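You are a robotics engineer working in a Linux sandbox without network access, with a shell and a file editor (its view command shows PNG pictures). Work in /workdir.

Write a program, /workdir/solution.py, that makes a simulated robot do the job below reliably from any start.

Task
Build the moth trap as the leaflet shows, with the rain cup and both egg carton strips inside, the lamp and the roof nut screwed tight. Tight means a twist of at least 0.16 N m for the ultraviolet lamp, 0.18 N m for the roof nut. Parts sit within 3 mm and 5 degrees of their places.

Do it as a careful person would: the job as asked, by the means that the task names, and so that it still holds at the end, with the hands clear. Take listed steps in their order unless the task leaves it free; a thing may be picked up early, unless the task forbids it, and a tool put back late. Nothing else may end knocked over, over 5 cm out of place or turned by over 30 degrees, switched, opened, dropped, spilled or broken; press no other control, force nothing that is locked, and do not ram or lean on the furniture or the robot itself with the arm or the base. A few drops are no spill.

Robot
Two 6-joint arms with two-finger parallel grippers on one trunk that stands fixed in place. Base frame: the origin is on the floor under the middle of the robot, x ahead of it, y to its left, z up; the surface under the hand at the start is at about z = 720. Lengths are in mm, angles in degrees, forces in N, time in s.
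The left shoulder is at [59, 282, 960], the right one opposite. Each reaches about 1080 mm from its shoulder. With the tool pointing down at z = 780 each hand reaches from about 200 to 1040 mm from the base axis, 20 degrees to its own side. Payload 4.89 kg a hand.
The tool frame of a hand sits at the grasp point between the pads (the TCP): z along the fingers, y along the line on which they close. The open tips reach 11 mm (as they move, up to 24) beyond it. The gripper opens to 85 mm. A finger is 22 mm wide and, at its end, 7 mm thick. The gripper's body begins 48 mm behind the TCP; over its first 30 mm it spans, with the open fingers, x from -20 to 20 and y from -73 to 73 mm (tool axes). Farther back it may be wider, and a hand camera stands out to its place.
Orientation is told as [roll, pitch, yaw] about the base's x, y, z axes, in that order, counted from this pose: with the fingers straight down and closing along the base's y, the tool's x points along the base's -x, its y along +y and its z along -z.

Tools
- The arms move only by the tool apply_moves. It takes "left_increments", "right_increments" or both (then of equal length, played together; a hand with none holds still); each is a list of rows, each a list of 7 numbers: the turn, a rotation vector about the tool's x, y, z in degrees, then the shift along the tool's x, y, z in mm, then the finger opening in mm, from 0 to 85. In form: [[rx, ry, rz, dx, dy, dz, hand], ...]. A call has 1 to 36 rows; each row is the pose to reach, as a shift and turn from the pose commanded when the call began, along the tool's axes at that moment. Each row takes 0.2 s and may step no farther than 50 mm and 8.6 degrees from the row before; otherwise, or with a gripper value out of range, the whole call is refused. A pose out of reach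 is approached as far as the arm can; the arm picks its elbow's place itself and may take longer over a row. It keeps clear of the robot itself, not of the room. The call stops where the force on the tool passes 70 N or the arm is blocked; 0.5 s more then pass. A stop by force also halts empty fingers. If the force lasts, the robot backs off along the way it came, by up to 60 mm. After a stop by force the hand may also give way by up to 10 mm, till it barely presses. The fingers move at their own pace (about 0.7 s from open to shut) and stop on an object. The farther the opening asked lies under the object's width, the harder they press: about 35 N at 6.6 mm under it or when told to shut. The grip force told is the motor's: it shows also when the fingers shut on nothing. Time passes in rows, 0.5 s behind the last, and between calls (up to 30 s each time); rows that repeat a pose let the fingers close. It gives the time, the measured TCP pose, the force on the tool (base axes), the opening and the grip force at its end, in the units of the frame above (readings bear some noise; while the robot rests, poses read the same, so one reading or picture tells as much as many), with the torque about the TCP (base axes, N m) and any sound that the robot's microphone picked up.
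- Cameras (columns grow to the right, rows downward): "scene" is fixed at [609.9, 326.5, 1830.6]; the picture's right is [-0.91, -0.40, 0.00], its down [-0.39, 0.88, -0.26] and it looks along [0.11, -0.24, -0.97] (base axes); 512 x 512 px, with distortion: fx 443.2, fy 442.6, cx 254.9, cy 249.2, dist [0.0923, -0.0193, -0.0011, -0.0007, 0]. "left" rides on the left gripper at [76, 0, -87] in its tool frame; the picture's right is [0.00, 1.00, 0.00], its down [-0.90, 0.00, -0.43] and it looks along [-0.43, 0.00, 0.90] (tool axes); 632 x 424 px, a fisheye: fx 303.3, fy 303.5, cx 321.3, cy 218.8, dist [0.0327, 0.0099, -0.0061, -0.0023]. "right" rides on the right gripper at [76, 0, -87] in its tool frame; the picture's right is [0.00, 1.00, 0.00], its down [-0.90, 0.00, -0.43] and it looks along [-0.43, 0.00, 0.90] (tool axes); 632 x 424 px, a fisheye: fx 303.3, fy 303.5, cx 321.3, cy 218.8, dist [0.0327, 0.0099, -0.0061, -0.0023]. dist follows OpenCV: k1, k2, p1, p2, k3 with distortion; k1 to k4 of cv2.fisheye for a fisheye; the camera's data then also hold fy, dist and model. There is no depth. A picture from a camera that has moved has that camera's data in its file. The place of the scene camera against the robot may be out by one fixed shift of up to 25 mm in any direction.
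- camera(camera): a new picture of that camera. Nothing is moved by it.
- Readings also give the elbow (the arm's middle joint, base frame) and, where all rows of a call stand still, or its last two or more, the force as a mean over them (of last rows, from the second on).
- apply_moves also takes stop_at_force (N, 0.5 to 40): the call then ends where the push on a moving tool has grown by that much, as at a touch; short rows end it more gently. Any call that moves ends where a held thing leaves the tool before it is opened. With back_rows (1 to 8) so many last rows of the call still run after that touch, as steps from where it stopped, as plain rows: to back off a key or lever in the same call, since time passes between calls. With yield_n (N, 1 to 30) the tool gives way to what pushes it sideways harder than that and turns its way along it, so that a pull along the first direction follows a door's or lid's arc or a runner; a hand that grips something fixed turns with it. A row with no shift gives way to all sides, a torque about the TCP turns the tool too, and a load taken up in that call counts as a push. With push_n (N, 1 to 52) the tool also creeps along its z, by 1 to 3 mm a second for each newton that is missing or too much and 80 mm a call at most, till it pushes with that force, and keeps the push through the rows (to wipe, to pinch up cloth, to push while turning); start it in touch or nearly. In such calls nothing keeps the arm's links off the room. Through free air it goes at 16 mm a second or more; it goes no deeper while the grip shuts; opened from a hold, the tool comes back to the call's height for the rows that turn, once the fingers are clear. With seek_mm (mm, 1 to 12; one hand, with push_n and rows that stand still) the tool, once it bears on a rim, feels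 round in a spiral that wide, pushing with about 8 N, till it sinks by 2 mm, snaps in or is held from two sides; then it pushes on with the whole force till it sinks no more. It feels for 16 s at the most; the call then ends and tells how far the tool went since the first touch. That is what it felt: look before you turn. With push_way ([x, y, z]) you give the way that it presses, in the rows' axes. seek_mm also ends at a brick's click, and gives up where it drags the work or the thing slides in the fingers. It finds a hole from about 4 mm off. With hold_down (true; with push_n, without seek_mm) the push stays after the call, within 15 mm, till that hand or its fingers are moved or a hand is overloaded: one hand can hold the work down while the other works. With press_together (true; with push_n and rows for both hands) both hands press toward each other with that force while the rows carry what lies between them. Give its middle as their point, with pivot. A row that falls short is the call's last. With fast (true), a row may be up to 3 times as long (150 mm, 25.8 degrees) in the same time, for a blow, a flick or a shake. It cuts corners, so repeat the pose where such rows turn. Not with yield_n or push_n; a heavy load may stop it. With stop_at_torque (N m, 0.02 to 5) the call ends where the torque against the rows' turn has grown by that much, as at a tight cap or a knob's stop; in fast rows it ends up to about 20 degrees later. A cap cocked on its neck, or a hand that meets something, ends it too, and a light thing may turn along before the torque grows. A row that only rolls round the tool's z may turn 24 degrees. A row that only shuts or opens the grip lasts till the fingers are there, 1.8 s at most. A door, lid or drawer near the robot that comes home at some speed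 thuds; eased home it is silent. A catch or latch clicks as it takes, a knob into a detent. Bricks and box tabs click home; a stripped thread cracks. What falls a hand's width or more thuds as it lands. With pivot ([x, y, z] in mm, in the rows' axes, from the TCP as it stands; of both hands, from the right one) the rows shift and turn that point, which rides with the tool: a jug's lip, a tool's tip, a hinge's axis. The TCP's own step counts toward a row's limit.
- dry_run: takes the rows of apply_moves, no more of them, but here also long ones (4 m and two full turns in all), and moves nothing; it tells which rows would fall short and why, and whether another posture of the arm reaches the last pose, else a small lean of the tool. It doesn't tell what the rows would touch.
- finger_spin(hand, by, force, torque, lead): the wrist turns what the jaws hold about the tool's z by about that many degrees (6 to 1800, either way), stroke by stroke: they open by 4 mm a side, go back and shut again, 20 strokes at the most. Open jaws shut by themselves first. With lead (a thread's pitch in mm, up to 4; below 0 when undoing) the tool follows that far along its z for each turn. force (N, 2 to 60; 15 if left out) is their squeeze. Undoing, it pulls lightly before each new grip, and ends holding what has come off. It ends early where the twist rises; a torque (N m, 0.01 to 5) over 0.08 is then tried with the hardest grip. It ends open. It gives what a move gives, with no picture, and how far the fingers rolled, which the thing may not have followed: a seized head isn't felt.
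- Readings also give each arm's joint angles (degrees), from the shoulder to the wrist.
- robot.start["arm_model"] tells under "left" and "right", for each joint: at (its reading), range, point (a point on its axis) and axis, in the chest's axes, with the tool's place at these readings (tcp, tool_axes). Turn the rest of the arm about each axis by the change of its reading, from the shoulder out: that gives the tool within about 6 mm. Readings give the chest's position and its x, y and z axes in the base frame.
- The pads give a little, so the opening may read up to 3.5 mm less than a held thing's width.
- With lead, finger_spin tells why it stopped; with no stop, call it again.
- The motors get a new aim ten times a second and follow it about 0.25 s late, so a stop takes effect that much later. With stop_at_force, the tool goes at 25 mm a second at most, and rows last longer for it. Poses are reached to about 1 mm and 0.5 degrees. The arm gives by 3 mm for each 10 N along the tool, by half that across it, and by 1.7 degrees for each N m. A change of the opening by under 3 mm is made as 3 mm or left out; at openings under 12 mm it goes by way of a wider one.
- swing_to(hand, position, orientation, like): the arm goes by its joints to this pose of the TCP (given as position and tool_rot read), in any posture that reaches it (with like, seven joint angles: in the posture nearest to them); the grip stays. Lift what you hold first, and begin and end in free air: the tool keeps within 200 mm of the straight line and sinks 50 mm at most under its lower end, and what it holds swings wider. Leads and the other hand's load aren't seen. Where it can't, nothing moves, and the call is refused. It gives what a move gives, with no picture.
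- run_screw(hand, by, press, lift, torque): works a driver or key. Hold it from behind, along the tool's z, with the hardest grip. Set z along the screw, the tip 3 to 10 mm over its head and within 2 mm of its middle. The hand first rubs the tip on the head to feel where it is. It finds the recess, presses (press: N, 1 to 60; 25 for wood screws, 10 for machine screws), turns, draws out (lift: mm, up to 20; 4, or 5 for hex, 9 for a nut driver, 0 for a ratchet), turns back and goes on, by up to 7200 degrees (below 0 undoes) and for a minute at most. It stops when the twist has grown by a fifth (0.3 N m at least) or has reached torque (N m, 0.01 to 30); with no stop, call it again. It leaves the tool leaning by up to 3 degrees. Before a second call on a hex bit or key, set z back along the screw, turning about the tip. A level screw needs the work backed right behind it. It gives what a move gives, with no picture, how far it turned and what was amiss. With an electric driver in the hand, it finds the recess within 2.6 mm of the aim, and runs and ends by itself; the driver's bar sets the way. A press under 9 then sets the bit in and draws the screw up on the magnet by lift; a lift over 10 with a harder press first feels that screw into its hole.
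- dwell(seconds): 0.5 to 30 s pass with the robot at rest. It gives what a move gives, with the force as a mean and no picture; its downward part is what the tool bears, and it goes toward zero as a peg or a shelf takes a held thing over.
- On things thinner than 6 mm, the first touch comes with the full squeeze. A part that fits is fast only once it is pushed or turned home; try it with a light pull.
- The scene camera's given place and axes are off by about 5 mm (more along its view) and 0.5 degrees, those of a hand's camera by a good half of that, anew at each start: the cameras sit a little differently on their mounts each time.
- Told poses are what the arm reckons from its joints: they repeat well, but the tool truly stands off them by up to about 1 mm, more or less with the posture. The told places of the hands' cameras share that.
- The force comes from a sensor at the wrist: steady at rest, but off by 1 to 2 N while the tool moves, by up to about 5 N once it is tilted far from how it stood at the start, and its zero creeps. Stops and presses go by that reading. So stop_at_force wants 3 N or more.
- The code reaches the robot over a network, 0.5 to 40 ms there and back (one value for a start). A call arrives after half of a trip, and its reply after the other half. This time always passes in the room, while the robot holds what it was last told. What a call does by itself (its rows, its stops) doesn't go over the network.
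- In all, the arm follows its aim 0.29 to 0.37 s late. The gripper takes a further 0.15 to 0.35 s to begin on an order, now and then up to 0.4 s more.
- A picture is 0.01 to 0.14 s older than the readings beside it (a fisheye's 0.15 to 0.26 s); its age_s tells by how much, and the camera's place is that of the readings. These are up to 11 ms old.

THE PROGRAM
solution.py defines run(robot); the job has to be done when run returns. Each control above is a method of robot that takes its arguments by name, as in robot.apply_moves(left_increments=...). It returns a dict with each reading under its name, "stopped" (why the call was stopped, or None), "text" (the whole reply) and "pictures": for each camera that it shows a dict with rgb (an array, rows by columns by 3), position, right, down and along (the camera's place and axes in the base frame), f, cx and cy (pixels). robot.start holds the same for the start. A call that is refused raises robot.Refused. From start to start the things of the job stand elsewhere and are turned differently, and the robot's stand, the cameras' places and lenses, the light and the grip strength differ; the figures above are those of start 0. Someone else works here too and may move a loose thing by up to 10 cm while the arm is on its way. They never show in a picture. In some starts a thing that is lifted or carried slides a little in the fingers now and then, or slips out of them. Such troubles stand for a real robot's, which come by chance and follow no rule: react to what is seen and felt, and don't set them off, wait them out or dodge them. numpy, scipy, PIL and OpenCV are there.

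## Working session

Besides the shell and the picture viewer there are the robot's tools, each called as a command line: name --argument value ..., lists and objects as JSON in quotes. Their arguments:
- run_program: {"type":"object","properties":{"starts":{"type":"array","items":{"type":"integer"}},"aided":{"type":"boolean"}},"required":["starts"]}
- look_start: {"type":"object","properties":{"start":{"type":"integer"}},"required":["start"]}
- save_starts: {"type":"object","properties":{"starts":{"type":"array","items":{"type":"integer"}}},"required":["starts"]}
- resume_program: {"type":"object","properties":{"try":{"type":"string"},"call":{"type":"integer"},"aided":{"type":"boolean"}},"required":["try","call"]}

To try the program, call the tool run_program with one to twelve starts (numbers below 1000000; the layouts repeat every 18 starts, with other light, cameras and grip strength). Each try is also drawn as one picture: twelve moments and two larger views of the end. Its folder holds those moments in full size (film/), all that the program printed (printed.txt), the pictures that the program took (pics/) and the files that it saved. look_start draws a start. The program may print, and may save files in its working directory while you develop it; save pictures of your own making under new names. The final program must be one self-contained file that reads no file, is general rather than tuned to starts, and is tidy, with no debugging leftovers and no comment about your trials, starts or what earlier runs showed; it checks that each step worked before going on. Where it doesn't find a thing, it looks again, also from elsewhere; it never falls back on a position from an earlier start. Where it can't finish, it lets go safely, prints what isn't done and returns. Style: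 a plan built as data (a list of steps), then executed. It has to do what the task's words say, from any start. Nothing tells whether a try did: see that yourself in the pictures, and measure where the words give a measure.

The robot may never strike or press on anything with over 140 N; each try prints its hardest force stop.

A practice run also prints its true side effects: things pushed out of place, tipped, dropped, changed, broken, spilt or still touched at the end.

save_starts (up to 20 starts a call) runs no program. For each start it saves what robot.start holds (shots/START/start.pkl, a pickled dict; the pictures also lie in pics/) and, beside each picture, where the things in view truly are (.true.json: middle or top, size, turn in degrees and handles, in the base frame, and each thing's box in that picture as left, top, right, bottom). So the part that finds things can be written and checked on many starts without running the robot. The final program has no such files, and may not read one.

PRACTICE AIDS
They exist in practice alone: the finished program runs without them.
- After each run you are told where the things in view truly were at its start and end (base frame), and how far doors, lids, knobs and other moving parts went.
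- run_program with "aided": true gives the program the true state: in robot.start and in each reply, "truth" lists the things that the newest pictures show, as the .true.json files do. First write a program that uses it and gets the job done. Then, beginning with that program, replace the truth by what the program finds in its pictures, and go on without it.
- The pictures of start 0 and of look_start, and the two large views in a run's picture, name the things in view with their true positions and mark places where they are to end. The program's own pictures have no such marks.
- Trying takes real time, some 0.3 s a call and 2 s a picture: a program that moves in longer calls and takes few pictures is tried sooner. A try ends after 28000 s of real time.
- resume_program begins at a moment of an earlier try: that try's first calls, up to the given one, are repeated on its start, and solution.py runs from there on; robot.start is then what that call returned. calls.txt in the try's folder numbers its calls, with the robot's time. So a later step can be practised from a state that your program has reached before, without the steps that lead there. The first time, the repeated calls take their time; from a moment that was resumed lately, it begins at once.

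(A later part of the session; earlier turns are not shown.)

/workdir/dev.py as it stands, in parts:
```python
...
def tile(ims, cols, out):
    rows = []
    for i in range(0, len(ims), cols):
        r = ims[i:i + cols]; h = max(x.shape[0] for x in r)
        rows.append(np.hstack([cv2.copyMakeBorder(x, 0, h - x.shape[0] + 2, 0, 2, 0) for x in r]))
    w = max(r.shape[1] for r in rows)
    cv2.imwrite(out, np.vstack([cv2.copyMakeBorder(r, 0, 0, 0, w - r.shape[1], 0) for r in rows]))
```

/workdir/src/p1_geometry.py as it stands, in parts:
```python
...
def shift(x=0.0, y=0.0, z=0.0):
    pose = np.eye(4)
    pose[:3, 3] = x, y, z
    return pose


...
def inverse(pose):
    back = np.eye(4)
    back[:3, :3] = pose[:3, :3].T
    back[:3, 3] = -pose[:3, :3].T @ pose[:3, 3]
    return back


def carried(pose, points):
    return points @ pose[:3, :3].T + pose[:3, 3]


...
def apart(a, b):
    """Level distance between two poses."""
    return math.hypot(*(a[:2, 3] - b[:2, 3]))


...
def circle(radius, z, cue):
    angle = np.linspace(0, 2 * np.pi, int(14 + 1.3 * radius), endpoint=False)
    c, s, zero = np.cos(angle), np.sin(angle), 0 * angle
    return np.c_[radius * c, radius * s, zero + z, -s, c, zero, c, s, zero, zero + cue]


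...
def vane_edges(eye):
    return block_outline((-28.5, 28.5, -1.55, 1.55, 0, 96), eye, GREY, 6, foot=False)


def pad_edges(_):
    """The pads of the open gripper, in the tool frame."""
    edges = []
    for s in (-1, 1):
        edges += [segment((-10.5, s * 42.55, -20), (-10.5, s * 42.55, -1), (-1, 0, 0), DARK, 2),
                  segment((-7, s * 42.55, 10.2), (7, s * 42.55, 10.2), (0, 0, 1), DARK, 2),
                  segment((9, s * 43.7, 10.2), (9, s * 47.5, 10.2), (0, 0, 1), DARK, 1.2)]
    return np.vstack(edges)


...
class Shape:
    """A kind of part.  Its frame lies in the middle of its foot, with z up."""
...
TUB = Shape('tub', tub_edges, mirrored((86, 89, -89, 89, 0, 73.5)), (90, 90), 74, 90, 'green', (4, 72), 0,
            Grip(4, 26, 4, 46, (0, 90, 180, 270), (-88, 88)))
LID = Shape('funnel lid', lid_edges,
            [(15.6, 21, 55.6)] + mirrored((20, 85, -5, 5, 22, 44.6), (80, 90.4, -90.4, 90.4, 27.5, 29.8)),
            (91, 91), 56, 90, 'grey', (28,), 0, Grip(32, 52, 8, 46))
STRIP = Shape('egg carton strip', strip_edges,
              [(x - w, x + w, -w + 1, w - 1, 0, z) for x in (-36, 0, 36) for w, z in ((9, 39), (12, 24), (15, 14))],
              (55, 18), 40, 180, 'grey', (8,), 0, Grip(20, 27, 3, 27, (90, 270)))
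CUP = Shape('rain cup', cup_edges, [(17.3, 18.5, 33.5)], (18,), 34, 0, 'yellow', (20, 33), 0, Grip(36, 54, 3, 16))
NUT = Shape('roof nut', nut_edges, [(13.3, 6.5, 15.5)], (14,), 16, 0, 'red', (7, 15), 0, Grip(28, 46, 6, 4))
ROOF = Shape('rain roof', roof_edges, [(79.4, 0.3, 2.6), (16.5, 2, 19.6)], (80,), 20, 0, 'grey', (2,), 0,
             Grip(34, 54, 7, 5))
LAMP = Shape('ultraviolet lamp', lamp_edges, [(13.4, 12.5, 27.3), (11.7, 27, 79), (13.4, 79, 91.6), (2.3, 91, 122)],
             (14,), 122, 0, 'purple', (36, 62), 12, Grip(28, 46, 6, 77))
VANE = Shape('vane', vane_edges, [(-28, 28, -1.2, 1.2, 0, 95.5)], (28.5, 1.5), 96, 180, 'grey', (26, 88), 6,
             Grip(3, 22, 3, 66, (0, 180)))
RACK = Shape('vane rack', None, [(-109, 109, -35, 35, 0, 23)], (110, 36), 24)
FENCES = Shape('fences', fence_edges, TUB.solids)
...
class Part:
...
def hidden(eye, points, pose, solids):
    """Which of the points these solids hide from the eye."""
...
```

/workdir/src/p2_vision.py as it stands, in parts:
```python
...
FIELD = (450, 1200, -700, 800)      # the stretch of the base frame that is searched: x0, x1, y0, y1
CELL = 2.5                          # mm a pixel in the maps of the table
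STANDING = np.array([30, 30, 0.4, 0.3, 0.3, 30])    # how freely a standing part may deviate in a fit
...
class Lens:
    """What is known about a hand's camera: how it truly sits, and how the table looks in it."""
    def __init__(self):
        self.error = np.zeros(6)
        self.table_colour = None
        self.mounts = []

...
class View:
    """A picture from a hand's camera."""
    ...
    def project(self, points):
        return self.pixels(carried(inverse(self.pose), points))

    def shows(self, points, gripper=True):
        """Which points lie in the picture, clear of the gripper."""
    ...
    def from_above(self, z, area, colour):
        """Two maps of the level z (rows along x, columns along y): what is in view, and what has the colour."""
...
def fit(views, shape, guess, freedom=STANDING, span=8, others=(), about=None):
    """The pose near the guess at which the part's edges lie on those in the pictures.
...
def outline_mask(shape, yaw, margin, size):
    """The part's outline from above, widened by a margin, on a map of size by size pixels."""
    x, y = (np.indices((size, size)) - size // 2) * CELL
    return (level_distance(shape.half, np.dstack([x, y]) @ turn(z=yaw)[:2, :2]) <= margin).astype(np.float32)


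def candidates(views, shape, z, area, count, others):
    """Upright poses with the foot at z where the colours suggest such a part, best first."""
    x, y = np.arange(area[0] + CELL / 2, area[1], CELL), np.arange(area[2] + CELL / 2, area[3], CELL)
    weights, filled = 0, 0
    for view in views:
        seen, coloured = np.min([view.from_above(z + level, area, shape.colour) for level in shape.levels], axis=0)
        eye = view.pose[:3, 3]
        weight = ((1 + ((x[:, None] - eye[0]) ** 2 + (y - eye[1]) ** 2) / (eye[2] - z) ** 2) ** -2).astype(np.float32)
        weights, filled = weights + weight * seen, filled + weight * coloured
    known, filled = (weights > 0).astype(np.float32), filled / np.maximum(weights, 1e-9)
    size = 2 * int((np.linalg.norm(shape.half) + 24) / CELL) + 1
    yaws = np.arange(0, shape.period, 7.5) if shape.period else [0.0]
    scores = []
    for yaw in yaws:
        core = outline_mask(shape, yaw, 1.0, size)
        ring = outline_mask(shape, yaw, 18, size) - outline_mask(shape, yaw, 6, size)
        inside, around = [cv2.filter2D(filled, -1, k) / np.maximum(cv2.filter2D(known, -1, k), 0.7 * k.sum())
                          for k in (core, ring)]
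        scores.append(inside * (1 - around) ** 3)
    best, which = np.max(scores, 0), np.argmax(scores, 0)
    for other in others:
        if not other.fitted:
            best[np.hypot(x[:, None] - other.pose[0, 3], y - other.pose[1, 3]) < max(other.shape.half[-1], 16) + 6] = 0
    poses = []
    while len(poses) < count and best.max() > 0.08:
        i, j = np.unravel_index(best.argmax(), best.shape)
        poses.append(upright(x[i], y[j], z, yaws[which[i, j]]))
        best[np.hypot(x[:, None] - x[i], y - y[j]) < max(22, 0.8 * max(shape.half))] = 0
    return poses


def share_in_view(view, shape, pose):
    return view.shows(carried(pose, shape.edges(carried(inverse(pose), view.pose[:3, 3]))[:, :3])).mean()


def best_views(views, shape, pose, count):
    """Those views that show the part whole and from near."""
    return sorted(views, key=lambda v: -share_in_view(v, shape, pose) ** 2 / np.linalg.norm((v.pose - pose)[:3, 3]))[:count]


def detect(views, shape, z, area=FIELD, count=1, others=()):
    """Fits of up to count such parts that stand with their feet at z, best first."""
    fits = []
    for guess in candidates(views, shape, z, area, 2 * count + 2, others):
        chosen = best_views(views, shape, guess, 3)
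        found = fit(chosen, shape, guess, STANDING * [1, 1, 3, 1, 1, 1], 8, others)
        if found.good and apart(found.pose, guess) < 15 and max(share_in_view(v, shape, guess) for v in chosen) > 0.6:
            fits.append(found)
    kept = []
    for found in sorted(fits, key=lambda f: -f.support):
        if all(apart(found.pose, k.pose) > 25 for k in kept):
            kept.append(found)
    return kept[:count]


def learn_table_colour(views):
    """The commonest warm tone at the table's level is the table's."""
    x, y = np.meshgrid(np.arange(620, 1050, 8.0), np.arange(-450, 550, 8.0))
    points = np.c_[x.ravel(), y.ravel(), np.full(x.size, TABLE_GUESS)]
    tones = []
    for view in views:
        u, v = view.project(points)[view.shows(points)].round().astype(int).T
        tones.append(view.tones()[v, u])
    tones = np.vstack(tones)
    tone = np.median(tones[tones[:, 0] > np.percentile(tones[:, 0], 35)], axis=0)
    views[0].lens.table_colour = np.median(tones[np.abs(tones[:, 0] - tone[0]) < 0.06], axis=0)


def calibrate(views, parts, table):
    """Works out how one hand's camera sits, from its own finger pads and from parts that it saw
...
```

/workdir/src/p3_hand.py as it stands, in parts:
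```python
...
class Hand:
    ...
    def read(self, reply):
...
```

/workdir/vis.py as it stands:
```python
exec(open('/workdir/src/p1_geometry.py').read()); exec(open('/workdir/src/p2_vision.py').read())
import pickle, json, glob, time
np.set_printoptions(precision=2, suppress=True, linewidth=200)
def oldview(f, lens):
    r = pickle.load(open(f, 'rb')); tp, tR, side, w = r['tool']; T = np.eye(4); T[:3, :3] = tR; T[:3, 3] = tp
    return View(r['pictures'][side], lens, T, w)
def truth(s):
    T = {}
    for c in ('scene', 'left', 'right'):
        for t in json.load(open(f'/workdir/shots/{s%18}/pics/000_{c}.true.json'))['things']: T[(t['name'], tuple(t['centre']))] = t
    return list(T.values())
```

```bash
cd /workdir && cat >> vis.py <<'E'
def load(f, lens=None):
    r = pickle.load(open(f, 'rb'))
    if lens is None:
        lens = Lens(); lens.error = r['error']; lens.table_colour = r['table_colour']; lens.mounts = [r['mount']] * 30
    v = View(r['picture'], lens, r['tool'], r['gap']); v.name = f.split('/')[-1][:-4]
    return v
def overlay(v, items, crop=None, scale=2, gamma=0.75):
    im = cv2.resize((255 * (v.rgb[:, :, ::-1] / 255) ** gamma).astype(np.uint8), None, fx=scale, fy=scale, interpolation=cv2.INTER_CUBIC)
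    for sh, pose in items:
        eye = v.pose[:3, 3]; e = sh.edges(carried(inverse(pose), eye)); p = carried(pose, e[:, :3])
        p = p[v.shows(p) & ~hidden(eye, p, pose, sh.solids)]
        for u in v.project(p): cv2.circle(im, tuple(int(round(((c + .5) * scale - .5) * 16)) for c in u), 12, (0, 0, 255), -1, cv2.LINE_AA, 4)
    if crop: im = im[int(crop[1] * scale):int(crop[3] * scale), int(crop[0] * scale):int(crop[2] * scale)].copy()
    cv2.putText(im, v.name, (4, 14), 0, 0.5, (0, 255, 255), 1)
    return im
E
cat > t1.py <<'E'
from vis import *
import sys
for s in map(int, sys.argv[1:]):
    t0 = time.time(); V = {}
    for a in 'lr':
        lens = Lens(); V[a] = [load(f, lens) for f in sorted(glob.glob(f'runs/007_start{s}/*{a}.pkl'))]
        learn_table_colour(V[a]); calibrate(V[a], [], 720)
    views = V['l'] + V['r']; parts = []; T = truth(s); print(s,end=' ')
    for sh, n in ((TUB, 1), (LID, 1), (ROOF, 1), (CUP, 1), (NUT, 1), (LAMP, 1), (VANE, 4), (STRIP, 2)):
        fs = detect(views, sh, 720 + sh.stands, count=n, others=parts)
        if len(fs) < n: print('   MISSING', sh.name, n - len(fs),end='')
        for f in fs:
            parts.append(Part(sh, f.pose))
            t = min((t for t in T if sh.name in t['name'] and 'rack' not in t['name']), key=lambda t: np.hypot(*(f.pose[:2, 3] - t['centre'][:2])))
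            print(f' | {sh.name[-4:]} {np.hypot(*(f.pose[:2,3]-t["centre"][:2])):.1f} s{f.support:.2f}', end='')
    print(' t', round(time.time() - t0, 1))
E
cat > sh.py <<'E'
from vis import *
from dev import tile
import sys
d=sys.argv[1]; sc=float(sys.argv[2]); cols=int(sys.argv[3])
fs=[f for n in sys.argv[4:] for f in sorted(glob.glob(f'runs/{d}/{n}[lr].pkl'))]
tile([overlay(load(f),[],scale=sc) for f in fs],cols,'v/m.png')
E
python t1.py 0 1 2 3 4 5 6 7 14 15; python sh.py 007_start5 0.7 4 '*'
```

```text
0  | tub 0.9 s0.90 |  lid 1.2 s0.89 | roof 1.0 s0.87 |  cup 0.9 s0.91 |  nut 1.3 s0.97 | lamp 1.1 s0.86 | vane 1.8 s0.95 | vane 1.6 s0.85 | vane 1.4 s0.84 | vane 0.7 s0.76 | trip 2.7 s0.82 | trip 689.3 s0.81 t 6.7
1  | tub 2.3 s0.78 |  lid 0.7 s0.74 | roof 1.1 s0.87 |  cup 0.7 s0.87 |  nut 0.3 s0.89 | lamp 1.4 s0.72   MISSING vane 4 | trip 0.9 s0.72 | trip 1.6 s0.66 t 6.4
2  | tub 1.7 s0.72 |  lid 1.0 s0.83 | roof 0.9 s0.94 |  cup 1.1 s0.86 |  nut 1.9 s0.96 | lamp 1.5 s0.70   MISSING vane 1 | vane 0.5 s0.86 | vane 2.4 s0.86 | vane 1.0 s0.83 | trip 1.5 s0.78 | trip 1.9 s0.74 t 6.4
3  | tub 1.1 s0.85 |  lid 0.8 s0.88 | roof 2.2 s0.92 |  cup 1.1 s0.88 |  nut 1.4 s0.99 | lamp 0.7 s0.90   MISSING vane 1 | vane 1.4 s0.96 | vane 0.8 s0.90 | vane 0.6 s0.87 | trip 1.3 s0.86 | trip 0.4 s0.66 t 6.3
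4  | tub 2.0 s0.90 |  lid 0.4 s0.93 | roof 1.7 s0.96 |  cup 0.7 s0.79 |  nut 1.0 s1.00 | lamp 0.8 s0.65   MISSING vane 2 | vane 1.9 s0.93 | vane 1.2 s0.89 | trip 0.2 s0.82 | trip 1.3 s0.73 t 6.2
5  | tub 1.2 s0.83 |  lid 0.7 s0.96 | roof 1.3 s0.97 |  cup 0.9 s0.88 |  nut 0.5 s0.89 | lamp 0.5 s0.84   MISSING vane 1 | vane 1.0 s0.96 | vane 2.1 s0.84 | vane 1.0 s0.74   MISSING egg carton strip 1 | trip 0.6 s0.70 t 6.2
6  | tub 1.7 s0.83 |  lid 1.1 s0.82 | roof 1.1 s0.91 |  cup 1.0 s0.91 |  nut 1.4 s0.92 | lamp 0.7 s0.84   MISSING vane 1 | vane 0.9 s0.97 | vane 1.1 s0.90 | vane 444.9 s0.58 | trip 1.2 s0.72 | trip 1.5 s0.71 t 6.1
7  | tub 0.7 s0.78 |  lid 0.5 s0.86 | roof 0.6 s0.83 |  cup 0.2 s0.81 |  nut 0.7 s0.92 | lamp 1.1 s0.80 | vane 1.2 s0.93 | vane 0.9 s0.83 | vane 0.5 s0.81 | vane 0.2 s0.80 | trip 0.5 s0.75 | trip 3.6 s0.73 t 6.2
14  | tub 2.0 s0.88 |  lid 0.2 s0.92 | roof 0.2 s0.90 |  cup 1.0 s0.91 |  nut 0.4 s1.00 | lamp 1.0 s0.86   MISSING vane 1 | vane 0.7 s0.97 | vane 1.1 s0.89 | vane 0.9 s0.65 | trip 0.5 s0.82 | trip 0.2 s0.77 t 6.2
15  | tub 0.1 s0.82 |  lid 0.7 s0.91 | roof 3.5 s0.83 |  cup 1.6 s0.90 |  nut 3.8 s0.88 | lamp 1.1 s0.88   MISSING vane 1 | vane 0.6 s0.94 | vane 1.2 s0.87 | vane 0.7 s0.78 | trip 375.5 s0.79 | trip 2.9 s0.66 t 6.3
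```

View /workdir/v/m.png

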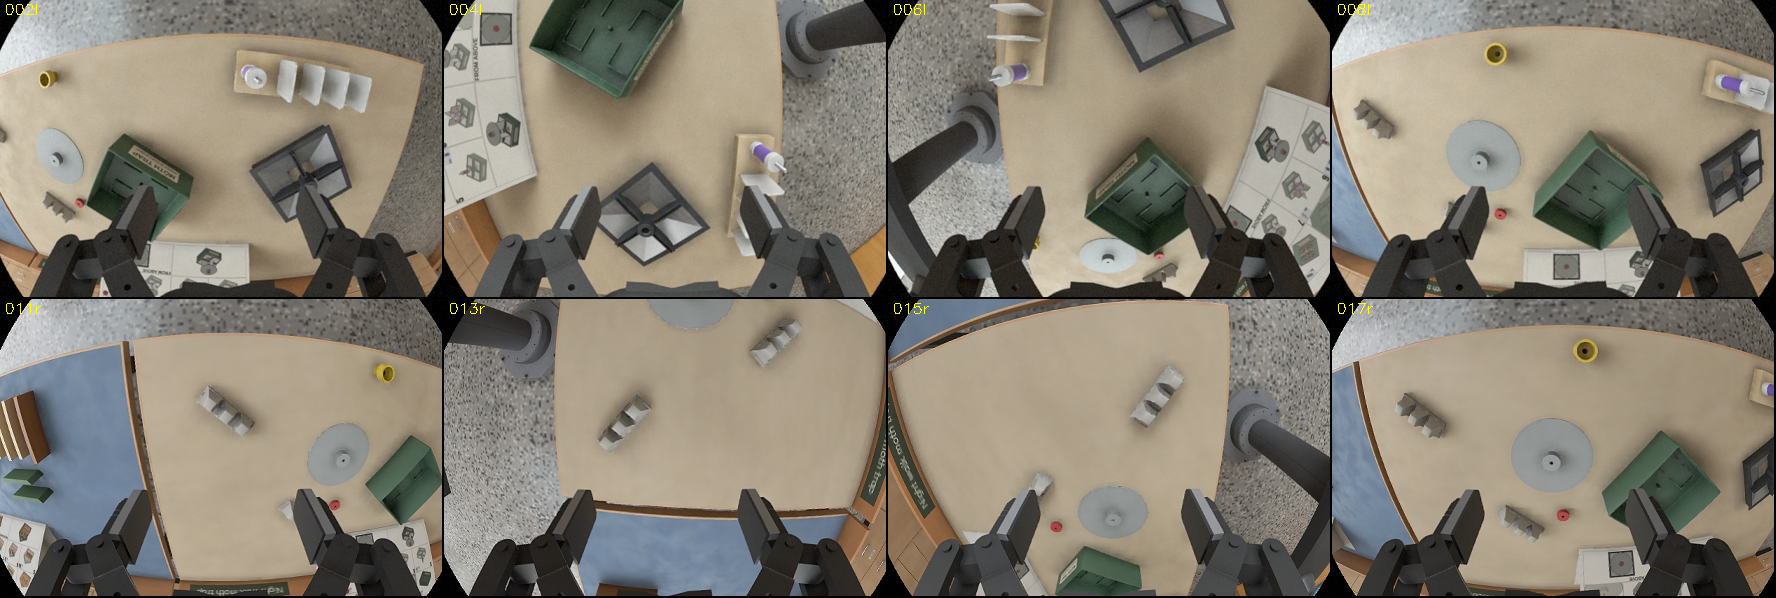

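```bash
cd /workdir && cat > t2.py <<'E'
from vis import *
from dev import tile
import sys
ims=[]
sh={'v':VANE,'s':STRIP}[sys.argv[1]]
for s in map(int, sys.argv[2:]):
    V = {}
    for a in 'lr':
        lens = Lens(); V[a] = [load(f, lens) for f in sorted(glob.glob(f'runs/007_start{s}/*{a}.pkl'))]
        learn_table_colour(V[a]); calibrate(V[a], [], 720)
    views=V['l']+V['r']; T=truth(s); parts=[]
    for k in (TUB,LID,ROOF,LAMP): parts+=[Part(k,f.pose) for f in detect(views,k,720+k.stands)]
    z=720+sh.stands; area=FIELD
    x, y = np.arange(area[0] + CELL / 2, area[1], CELL), np.arange(area[2] + CELL / 2, area[3], CELL)
    weights, filled = 0, 0
    for view in views:
        seen, coloured = np.min([view.from_above(z + level, area, sh.colour) for level in sh.levels], axis=0)
        eye = view.pose[:3, 3]
        weight = ((1 + ((x[:, None] - eye[0]) ** 2 + (y - eye[1]) ** 2) / (eye[2] - z) ** 2) ** -2).astype(np.float32)
        weights, filled = weights + weight * seen, filled + weight * coloured
    filled=filled/np.maximum(weights,1e-9)
    im=cv2.cvtColor((filled*255).astype(np.uint8),cv2.COLOR_GRAY2BGR); im[weights==0]=(80,0,0)
    print(s,sh.name,[t['centre'][:2] for t in T if sh.name in t['name'] and 'rack' not in t['name']])
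    for g in candidates(views,sh,z,FIELD,10 if sh is VANE else 6,parts):
        ch=best_views(views,sh,g,3); f=fit(ch,sh,g,STANDING*[1,1,3,1,1,1],8,parts)
        print('   ',g[:2,3],f.pose[:3,3],round(f.support,2),f.count,round(max(share_in_view(v,sh,g) for v in ch),2),end=';')
        cv2.circle(im,(int((g[1,3]-FIELD[2])/CELL),int((g[0,3]-FIELD[0])/CELL)),2,(0,0,255),-1)
    ims.append(im);print()
tile(ims,3,'v/m'+sys.argv[1]+'.png')
E
python t2.py s 0 5 15; python t2.py v 1 4 5; python -c "
import cv2,numpy as np; cv2.imwrite('/workdir/v/m.png',np.vstack([cv2.imread('/workdir/v/ms.png'),cv2.imread('/workdir/v/mv.png')]))"
```

```text
0 egg carton strip [[726.0, 158.0], [986.0, -271.0]]
    [ 988.75 -271.25] [ 988.73 -270.95  716.91] 0.82 195 1.0;    [726.25 153.75] [725.4  157.67 718.73] 0.79 217 1.0;    [1051.25  781.25] [1048.99  766.98  719.87] 0.81 34 0.74;    [1093.75    3.75] [1104.2    19.19  720.16] 0.84 61 0.43;    [ 988.75 -226.25] [ 986.62 -233.28  718.34] 0.57 129 1.0;    [ 991.25 -316.25] [ 989.64 -307.68  717.88] 0.52 126 1.0;
5 egg carton strip [[972.0, -155.0], [711.0, -335.0]]
    [ 713.75 -338.75] [ 710.7  -335.5   719.93] 0.7 211 1.0;    [ 981.25 -158.75] [ 982.82 -159.55  719.29] 0.28 60 1.0;    [646.25 613.75] [644.63 618.22 719.88] 0.23 27 1.0;    [1011.25 -126.25] [1014.76 -127.39  721.38] 0.23 45 1.0;    [1116.25   -1.25] [1135.59    5.22  720.04] 0.64 29 0.44;    [ 948.75 -188.75] [ 951.55 -181.06  717.5 ] 0.37 87 1.0;
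15 egg carton strip [[782.0, -79.0], [790.0, -253.0]]
    [ 791.25 -256.25] [ 790.98 -255.75  718.35] 0.66 187 1.0;    [786.25 -83.75] [782.26 -82.52 717.1 ] 0.61 149 1.0;    [1148.75  -78.75] [1157.42  -74.48  719.64] 0.79 48 0.63;    [ 791.25 -301.25] [ 792.73 -292.46  719.58] 0.49 142 1.0;    [696.25 603.75] [704.75 605.17 719.72] 0.32 46 1.0;    [ 788.75 -211.25] [ 788.54 -212.39  723.08] 0.33 94 1.0;
1 vane [[677.0, 291.0], [674.0, 249.0], [672.0, 208.0], [669.0, 166.0]]
    [ 616.25 -698.75] [ 603.4  -698.29  726.  ] 0.36 21 1.0;    [ 836.25 -698.75] [ 838.09 -696.86  726.02] 0.13 9 1.0;    [ 688.75 -698.75] [ 701.59 -710.03  726.03] 0.07 4 1.0;    [ 783.75 -698.75] [ 771.75 -690.13  726.  ] 0.15 9 1.0;    [ 648.75 -698.75] [ 642.64 -652.45  725.82] 0.16 10 1.0;    [ 756.25 -698.75] [ 747.55 -675.26  725.98] 0.18 11 1.0;    [ 716.25 -698.75] [ 719.78 -710.01  726.03] 0.07 4 1.0;    [ 811.25 -698.75] [ 828.81 -699.18  726.01] 0.12 8 1.0;    [ 861.25 -698.75] [ 876.89 -710.89  726.  ] 0.09 5 0.79;    [ 958.75 -661.25] [ 962.75 -669.35  726.  ] 0.12 6 0.79;
4 vane [[669.0, 321.0], [654.0, 281.0], [639.0, 242.0], [624.0, 203.0]]
    [516.25 -88.75] [ 523.53 -103.73  726.12] 0.29 32 0.9;    [ 523.75 -533.75] [ 520.93 -538.9   726.3 ] 0.4 19 0.9;    [521.25 533.75] [520.54 539.33 725.64] 0.44 30 1.0;    [521.25 -66.25] [517.37 -48.58 726.  ] 0.4 22 0.85;    [516.25 606.25] [517.35 601.17 725.96] 0.43 26 0.95;    [668.75 321.25] [670.86 321.12 727.36] 0.93 171 1.0;    [513.75  83.75] [510.69  90.27 726.02] 0.24 11 0.75;    [521.25 558.75] [515.04 582.34 726.04] 0.31 19 1.0;    [628.75 198.75] [625.22 202.87 724.6 ] 0.89 162 1.0;    [ 521.25 -563.75] [ 524.6  -560.54  725.98] 0.21 13 1.0;
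5 vane [[650.0, 558.0], [647.0, 516.0], [643.0, 475.0], [640.0, 433.0]]
    [638.75 433.75] [640.17 433.97 725.8 ] 0.96 174 1.0;    [ 943.75 -176.25] [ 942.21 -179.64  725.58] 0.23 42 1.0;    [ 661.25 -491.25] [ 658.5  -491.75  726.  ] 0.16 20 1.0;    [1046.25 -498.75] [1025.2  -490.79  725.89] 0.28 39 0.92;    [ 961.25 -158.75] [ 954.72 -162.88  725.97] 0.25 40 1.0;    [648.75 561.25] [649.61 560.05 725.22] 0.84 74 1.0;    [ 733.75 -331.25] [ 729.5  -332.75  725.63] 0.33 61 1.0;    [1041.25 -691.25] [1041.25 -691.25  726.  ] 0.0 0 0.33;    [663.75 431.25] [640.18 433.97 725.8 ] 0.96 174 1.0;    [643.75 478.75] [643.37 475.92 725.36] 0.74 109 1.0;
```

View /workdir/v/m.png

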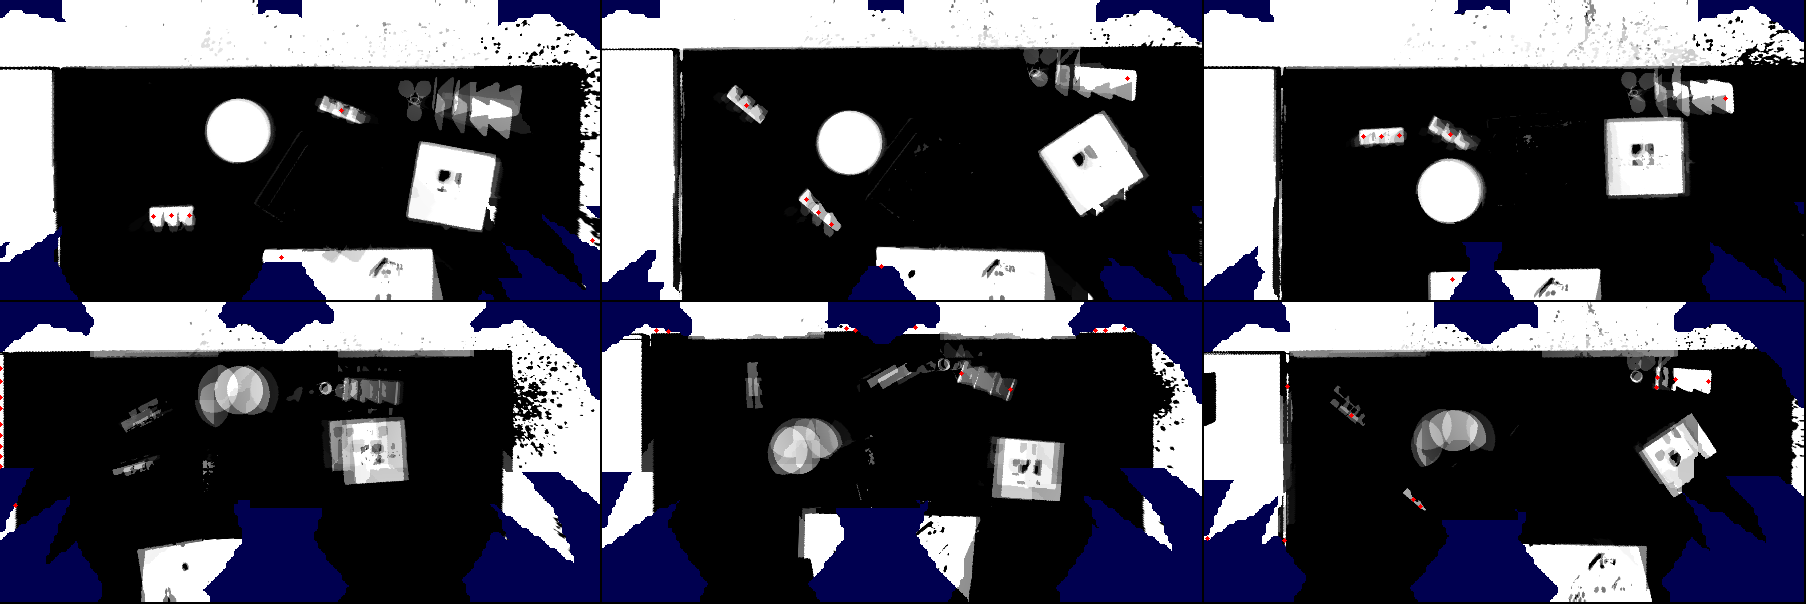

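```bash
cd /workdir && python - <<'E'
g=open('src/p1_geometry.py').read()
g=g.replace('''def pad_edges(_):''','''def row_edges(eye):
    """The four vanes as they stand in their rack."""
    return np.vstack([vane_edges(eye - [0, y, 0]) + np.r_[0, y, np.zeros(8)] for y in ROW_SPACING])


def pad_edges(_):''')
g=g.replace('''RACK = Shape('vane rack', None, [(-109, 109, -35, 35, 0, 23)], (110, 36), 24)''','''ROW_SPACING = (-63, -21, 21, 63)
ROW = Shape('row of vanes', row_edges, [(-28, 28, y - 1.2, y + 1.2, 0, 95.5) for y in ROW_SPACING], (28.5, 64.5), 96, 180,
            'grey', (26, 88), 6)
RACK = Shape('vane rack', None, [(-35, 35, -137, 137, 0, 17)], (36, 138), 18)     # wide enough for a lamp at either end''')
open('src/p1_geometry.py','w').write(g)
v=open('src/p2_vision.py').read()
old=v[v.index("    known, filled = (weights > 0)"):v.index("    best, which = np.max(scores")]
v=v.replace(old,'''    filled = filled / np.maximum(weights, 1e-9)
    empty = (weights > 0) - filled
    size = 2 * int((np.linalg.norm(shape.half) + 24) / CELL) + 1
    yaws = np.arange(0, shape.period, 6.0) if shape.period else [0.0]
    scores = []
    for yaw in yaws:
        core = outline_mask(shape, yaw, 1.0, size)
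        ring = outline_mask(shape, yaw, 18, size) - outline_mask(shape, yaw, 6, size)
        inside, around = [cv2.filter2D(m, -1, k / k.sum(), borderType=cv2.BORDER_CONSTANT)
                          for m, k in ((filled, core), (empty, ring))]
        scores.append(inside * around ** 3)
''')
v=v.replace("best.max() > 0.08","best.max() > 0.06")
old=v[v.index("def detect("):v.index("def learn_table_colour")]
v=v.replace(old,'''def detect(views, shape, z, area=FIELD, count=1, others=()):
    """Fits of up to count such parts that stand with their feet at z, best first."""
    fits = []
    for guess in candidates(views, shape, z, area, 2 * count + 2, others):
        chosen = best_views(views, shape, guess, 3)
        tries = [fit(chosen, shape, guess @ shift(*offset), STANDING, 8, others) for offset in ((0, 0), (-7, 0), (7, 0), (0, -7), (0, 7))]
        found = max(tries, key=lambda f: f.support)
        if found.good and apart(found.pose, guess) < 18 and max(share_in_view(v, shape, guess) for v in chosen) > 0.6:
            fits.append(found)
    kept = []
    for found in sorted(fits, key=lambda f: -f.support * math.sqrt(f.count)):
        if all(apart(found.pose, k.pose) > 25 for k in kept):
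            kept.append(found)
    return kept[:count]


''')
open('src/p2_vision.py','w').write(v)
t=open('t1.py').read()
t=t.replace("(VANE, 4)","(ROW, 1)").replace("""            t = min((t for t in T if sh.name in t['name'] and 'rack' not in t['name']),""","""            T2=T+[dict(name=ROW.name,centre=np.mean([t['centre'] for t in T if t['name']=='vane'],0))]
            t = min((t for t in T2 if sh.name in t['name'] and 'rack' not in t['name']),""").replace("s{f.support:.2f}","s{f.support:.2f}/{f.count}")
t=t.replace("V[a] = [load(f, lens) for f in sorted(glob.glob(f'runs/007_start{s}/*{a}.pkl'))]","V[a] = [load(f, lens) for f in sorted(glob.glob(f'runs/007_start{s}/*{a}.pkl'))] if s<18 else [oldview(f'runs/006_start{s}/{a.upper()}{k}.pkl', lens) for k in range(3)]")
open('t1.py','w').write(t)
E
(python t1.py 0 1 2 3 4 5 6 7 14 15 > /tmp/a.txt &  python t1.py 18 19 20 21 22 23 24 25 26 > /tmp/b.txt; wait); cat /tmp/a.txt /tmp/b.txt
```

```text
0  | tub 0.8 s0.89/475 |  lid 0.9 s0.89/672 | roof 1.2 s0.87/468 |  cup 0.8 s0.90/218 |  nut 0.6 s0.84/139 | lamp 1.1 s0.81/305 | anes 1.2 s0.92/573 | trip 1.6 s0.80/192 | trip 0.8 s0.73/199 t 16.8
1  | tub 2.3 s0.78/325 |  lid 0.7 s0.74/646 | roof 1.0 s0.88/483 |  cup 0.8 s0.86/199 |  nut 0.1 s0.84/139 | lamp 1.4 s0.72/276 | anes 1.2 s0.87/628 | trip 0.9 s0.71/210 | trip 0.5 s0.66/190 t 15.9
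2  | tub 1.6 s0.73/423 |  lid 1.0 s0.83/735 | roof 0.8 s0.92/499 |  cup 1.1 s0.85/207 |  nut 0.9 s0.92/152 | lamp 1.4 s0.70/274 | anes 0.9 s0.80/587 | trip 1.7 s0.75/220 | trip 1.4 s0.69/205 t 16.9
3  | tub 1.1 s0.78/399 |  lid 0.8 s0.88/789 | roof 1.7 s0.91/498 |  cup 0.8 s0.83/201 |  nut 1.2 s0.99/163 | lamp 0.7 s0.90/350 | anes 0.9 s0.86/632 | trip 1.4 s0.87/231 | trip 0.4 s0.67/191 t 16.2
4  | tub 2.1 s0.89/502 |  lid 0.5 s0.93/805 | roof 1.6 s0.97/514 |  cup 1.0 s0.81/198 |  nut 1.0 s1.00/165 | lamp 0.7 s0.65/255 | anes 1.4 s0.93/661 | trip 0.1 s0.79/235 | trip 1.2 s0.75/211 t 16.6
5  | tub 1.1 s0.85/452 |  lid 0.4 s0.96/661 | roof 1.2 s0.97/526 |  cup 0.9 s0.89/217 |  nut 0.4 s0.90/148 | lamp 0.4 s0.84/314 | anes 1.4 s0.96/389   MISSING egg carton strip 1 | trip 0.6 s0.70/211 t 15.3
6  | tub 0.6 s0.93/383 |  lid 0.9 s0.81/718 | roof 1.0 s0.91/441 |  cup 1.0 s0.91/221 |  nut 1.1 s0.93/153 | lamp 0.7 s0.84/324 | anes 0.7 s0.84/609 | trip 1.2 s0.72/219 | trip 1.5 s0.72/199 t 16.6
7  | tub 0.6 s0.79/416 |  lid 0.5 s0.84/637 | roof 0.6 s0.82/432 |  cup 0.3 s0.79/193 |  nut 0.6 s0.81/134 | lamp 1.1 s0.80/285 | anes 0.6 s0.84/612 | trip 0.6 s0.75/213 | trip 2.0 s0.69/172 t 16.6
14  | tub 1.8 s0.88/525 |  lid 0.2 s0.92/544 | roof 0.2 s0.90/455 |  cup 1.0 s0.91/222 |  nut 0.6 s0.99/163 | lamp 1.1 s0.86/323 | anes 1.2 s0.95/548 | trip 0.5 s0.82/246 | trip 0.3 s0.74/230 t 16.2
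15  | tub 0.3 s0.84/486 |  lid 0.8 s0.91/853 | roof 3.6 s0.85/386 |  cup 1.8 s0.87/211 |  nut 3.3 s0.76/126 | lamp 1.1 s0.88/336 | anes 0.9 s0.92/440 | trip 3.9 s0.69/195 | trip 5.8 s0.60/146 t 16.4
18  | tub 0.7 s0.85/344 |  lid 0.5 s0.94/718 | roof 1.1 s0.85/449 |  cup 0.6 s0.96/233 |  nut 0.2 s0.95/157 | lamp 1.1 s0.87/319 | anes 0.4 s0.92/636 | trip 0.6 s0.62/173 | trip 5.7 s0.63/142 t 16.2
19  | tub 0.5 s0.85/346 |  lid 0.7 s0.66/569 | roof 0.3 s0.86/443 |  cup 1.4 s0.91/220 |  nut 0.9 s0.97/160 | lamp 0.9 s0.72/264   MISSING row of vanes 1 | trip 1.2 s0.72/218 | trip 0.6 s0.73/203 t 15.6
20    MISSING tub 1 |  lid 1.2 s0.91/829 | roof 0.8 s0.73/400 |  cup 1.8 s0.73/178 |  nut 1.5 s0.67/111 | lamp 0.7 s0.88/318   MISSING row of vanes 1 | trip 1.3 s0.69/129 | trip 2.1 s0.60/167 t 15.2
21    MISSING tub 1 |  lid 1.2 s0.73/649 | roof 0.3 s0.98/535 |  cup 0.3 s0.88/143 |  nut 0.3 s0.99/164 | lamp 1.8 s0.83/324   MISSING row of vanes 1 | trip 1.3 s0.86/255 | trip 1.4 s0.63/183 t 15.2
22    MISSING tub 1 |  lid 1.1 s0.80/679 | roof 0.2 s0.95/512 |  cup 0.1 s0.90/185 |  nut 0.9 s0.95/157 | lamp 1.5 s0.86/260   MISSING row of vanes 1 | trip 1.0 s0.71/214 | trip 1.8 s0.62/144 t 14.8
23  | tub 0.3 s0.69/313 |  lid 1.8 s0.60/398 | roof 0.6 s0.79/400 |  cup 1.3 s0.69/121 |  nut 1.1 s0.93/95 | lamp 1.1 s0.67/242 | anes 2.4 s0.82/412   MISSING egg carton strip 1 | trip 1.0 s0.67/211 t 14.8
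24    MISSING tub 1 |  lid 0.2 s0.90/788 | roof 0.8 s0.96/471 |  cup 1.4 s0.94/228 |  nut 1.6 s0.99/164 | lamp 0.5 s0.90/285   MISSING row of vanes 1 | trip 2.8 s0.64/183 | trip 1.6 s0.59/122 t 14.7
25  | tub 1.3 s0.83/324 |  lid 0.7 s0.93/633 | roof 0.7 s0.75/388 |  cup 1.7 s0.78/190 |  nut 1.8 s0.75/123 | lamp 0.7 s0.84/291 | anes 0.4 s0.87/631 | trip 1.2 s0.70/195 | trip 3.7 s0.60/140 t 16.1
26  | tub 1.6 s0.80/429 |  lid 0.9 s0.94/769 | roof 1.3 s0.76/327 |  cup 0.6 s0.79/193 |  nut 1.0 s0.68/112 | lamp 0.9 s0.84/317   MISSING row of vanes 1 | trip 3.2 s0.70/222 | trip 1.3 s0.63/141 t 15.6
```

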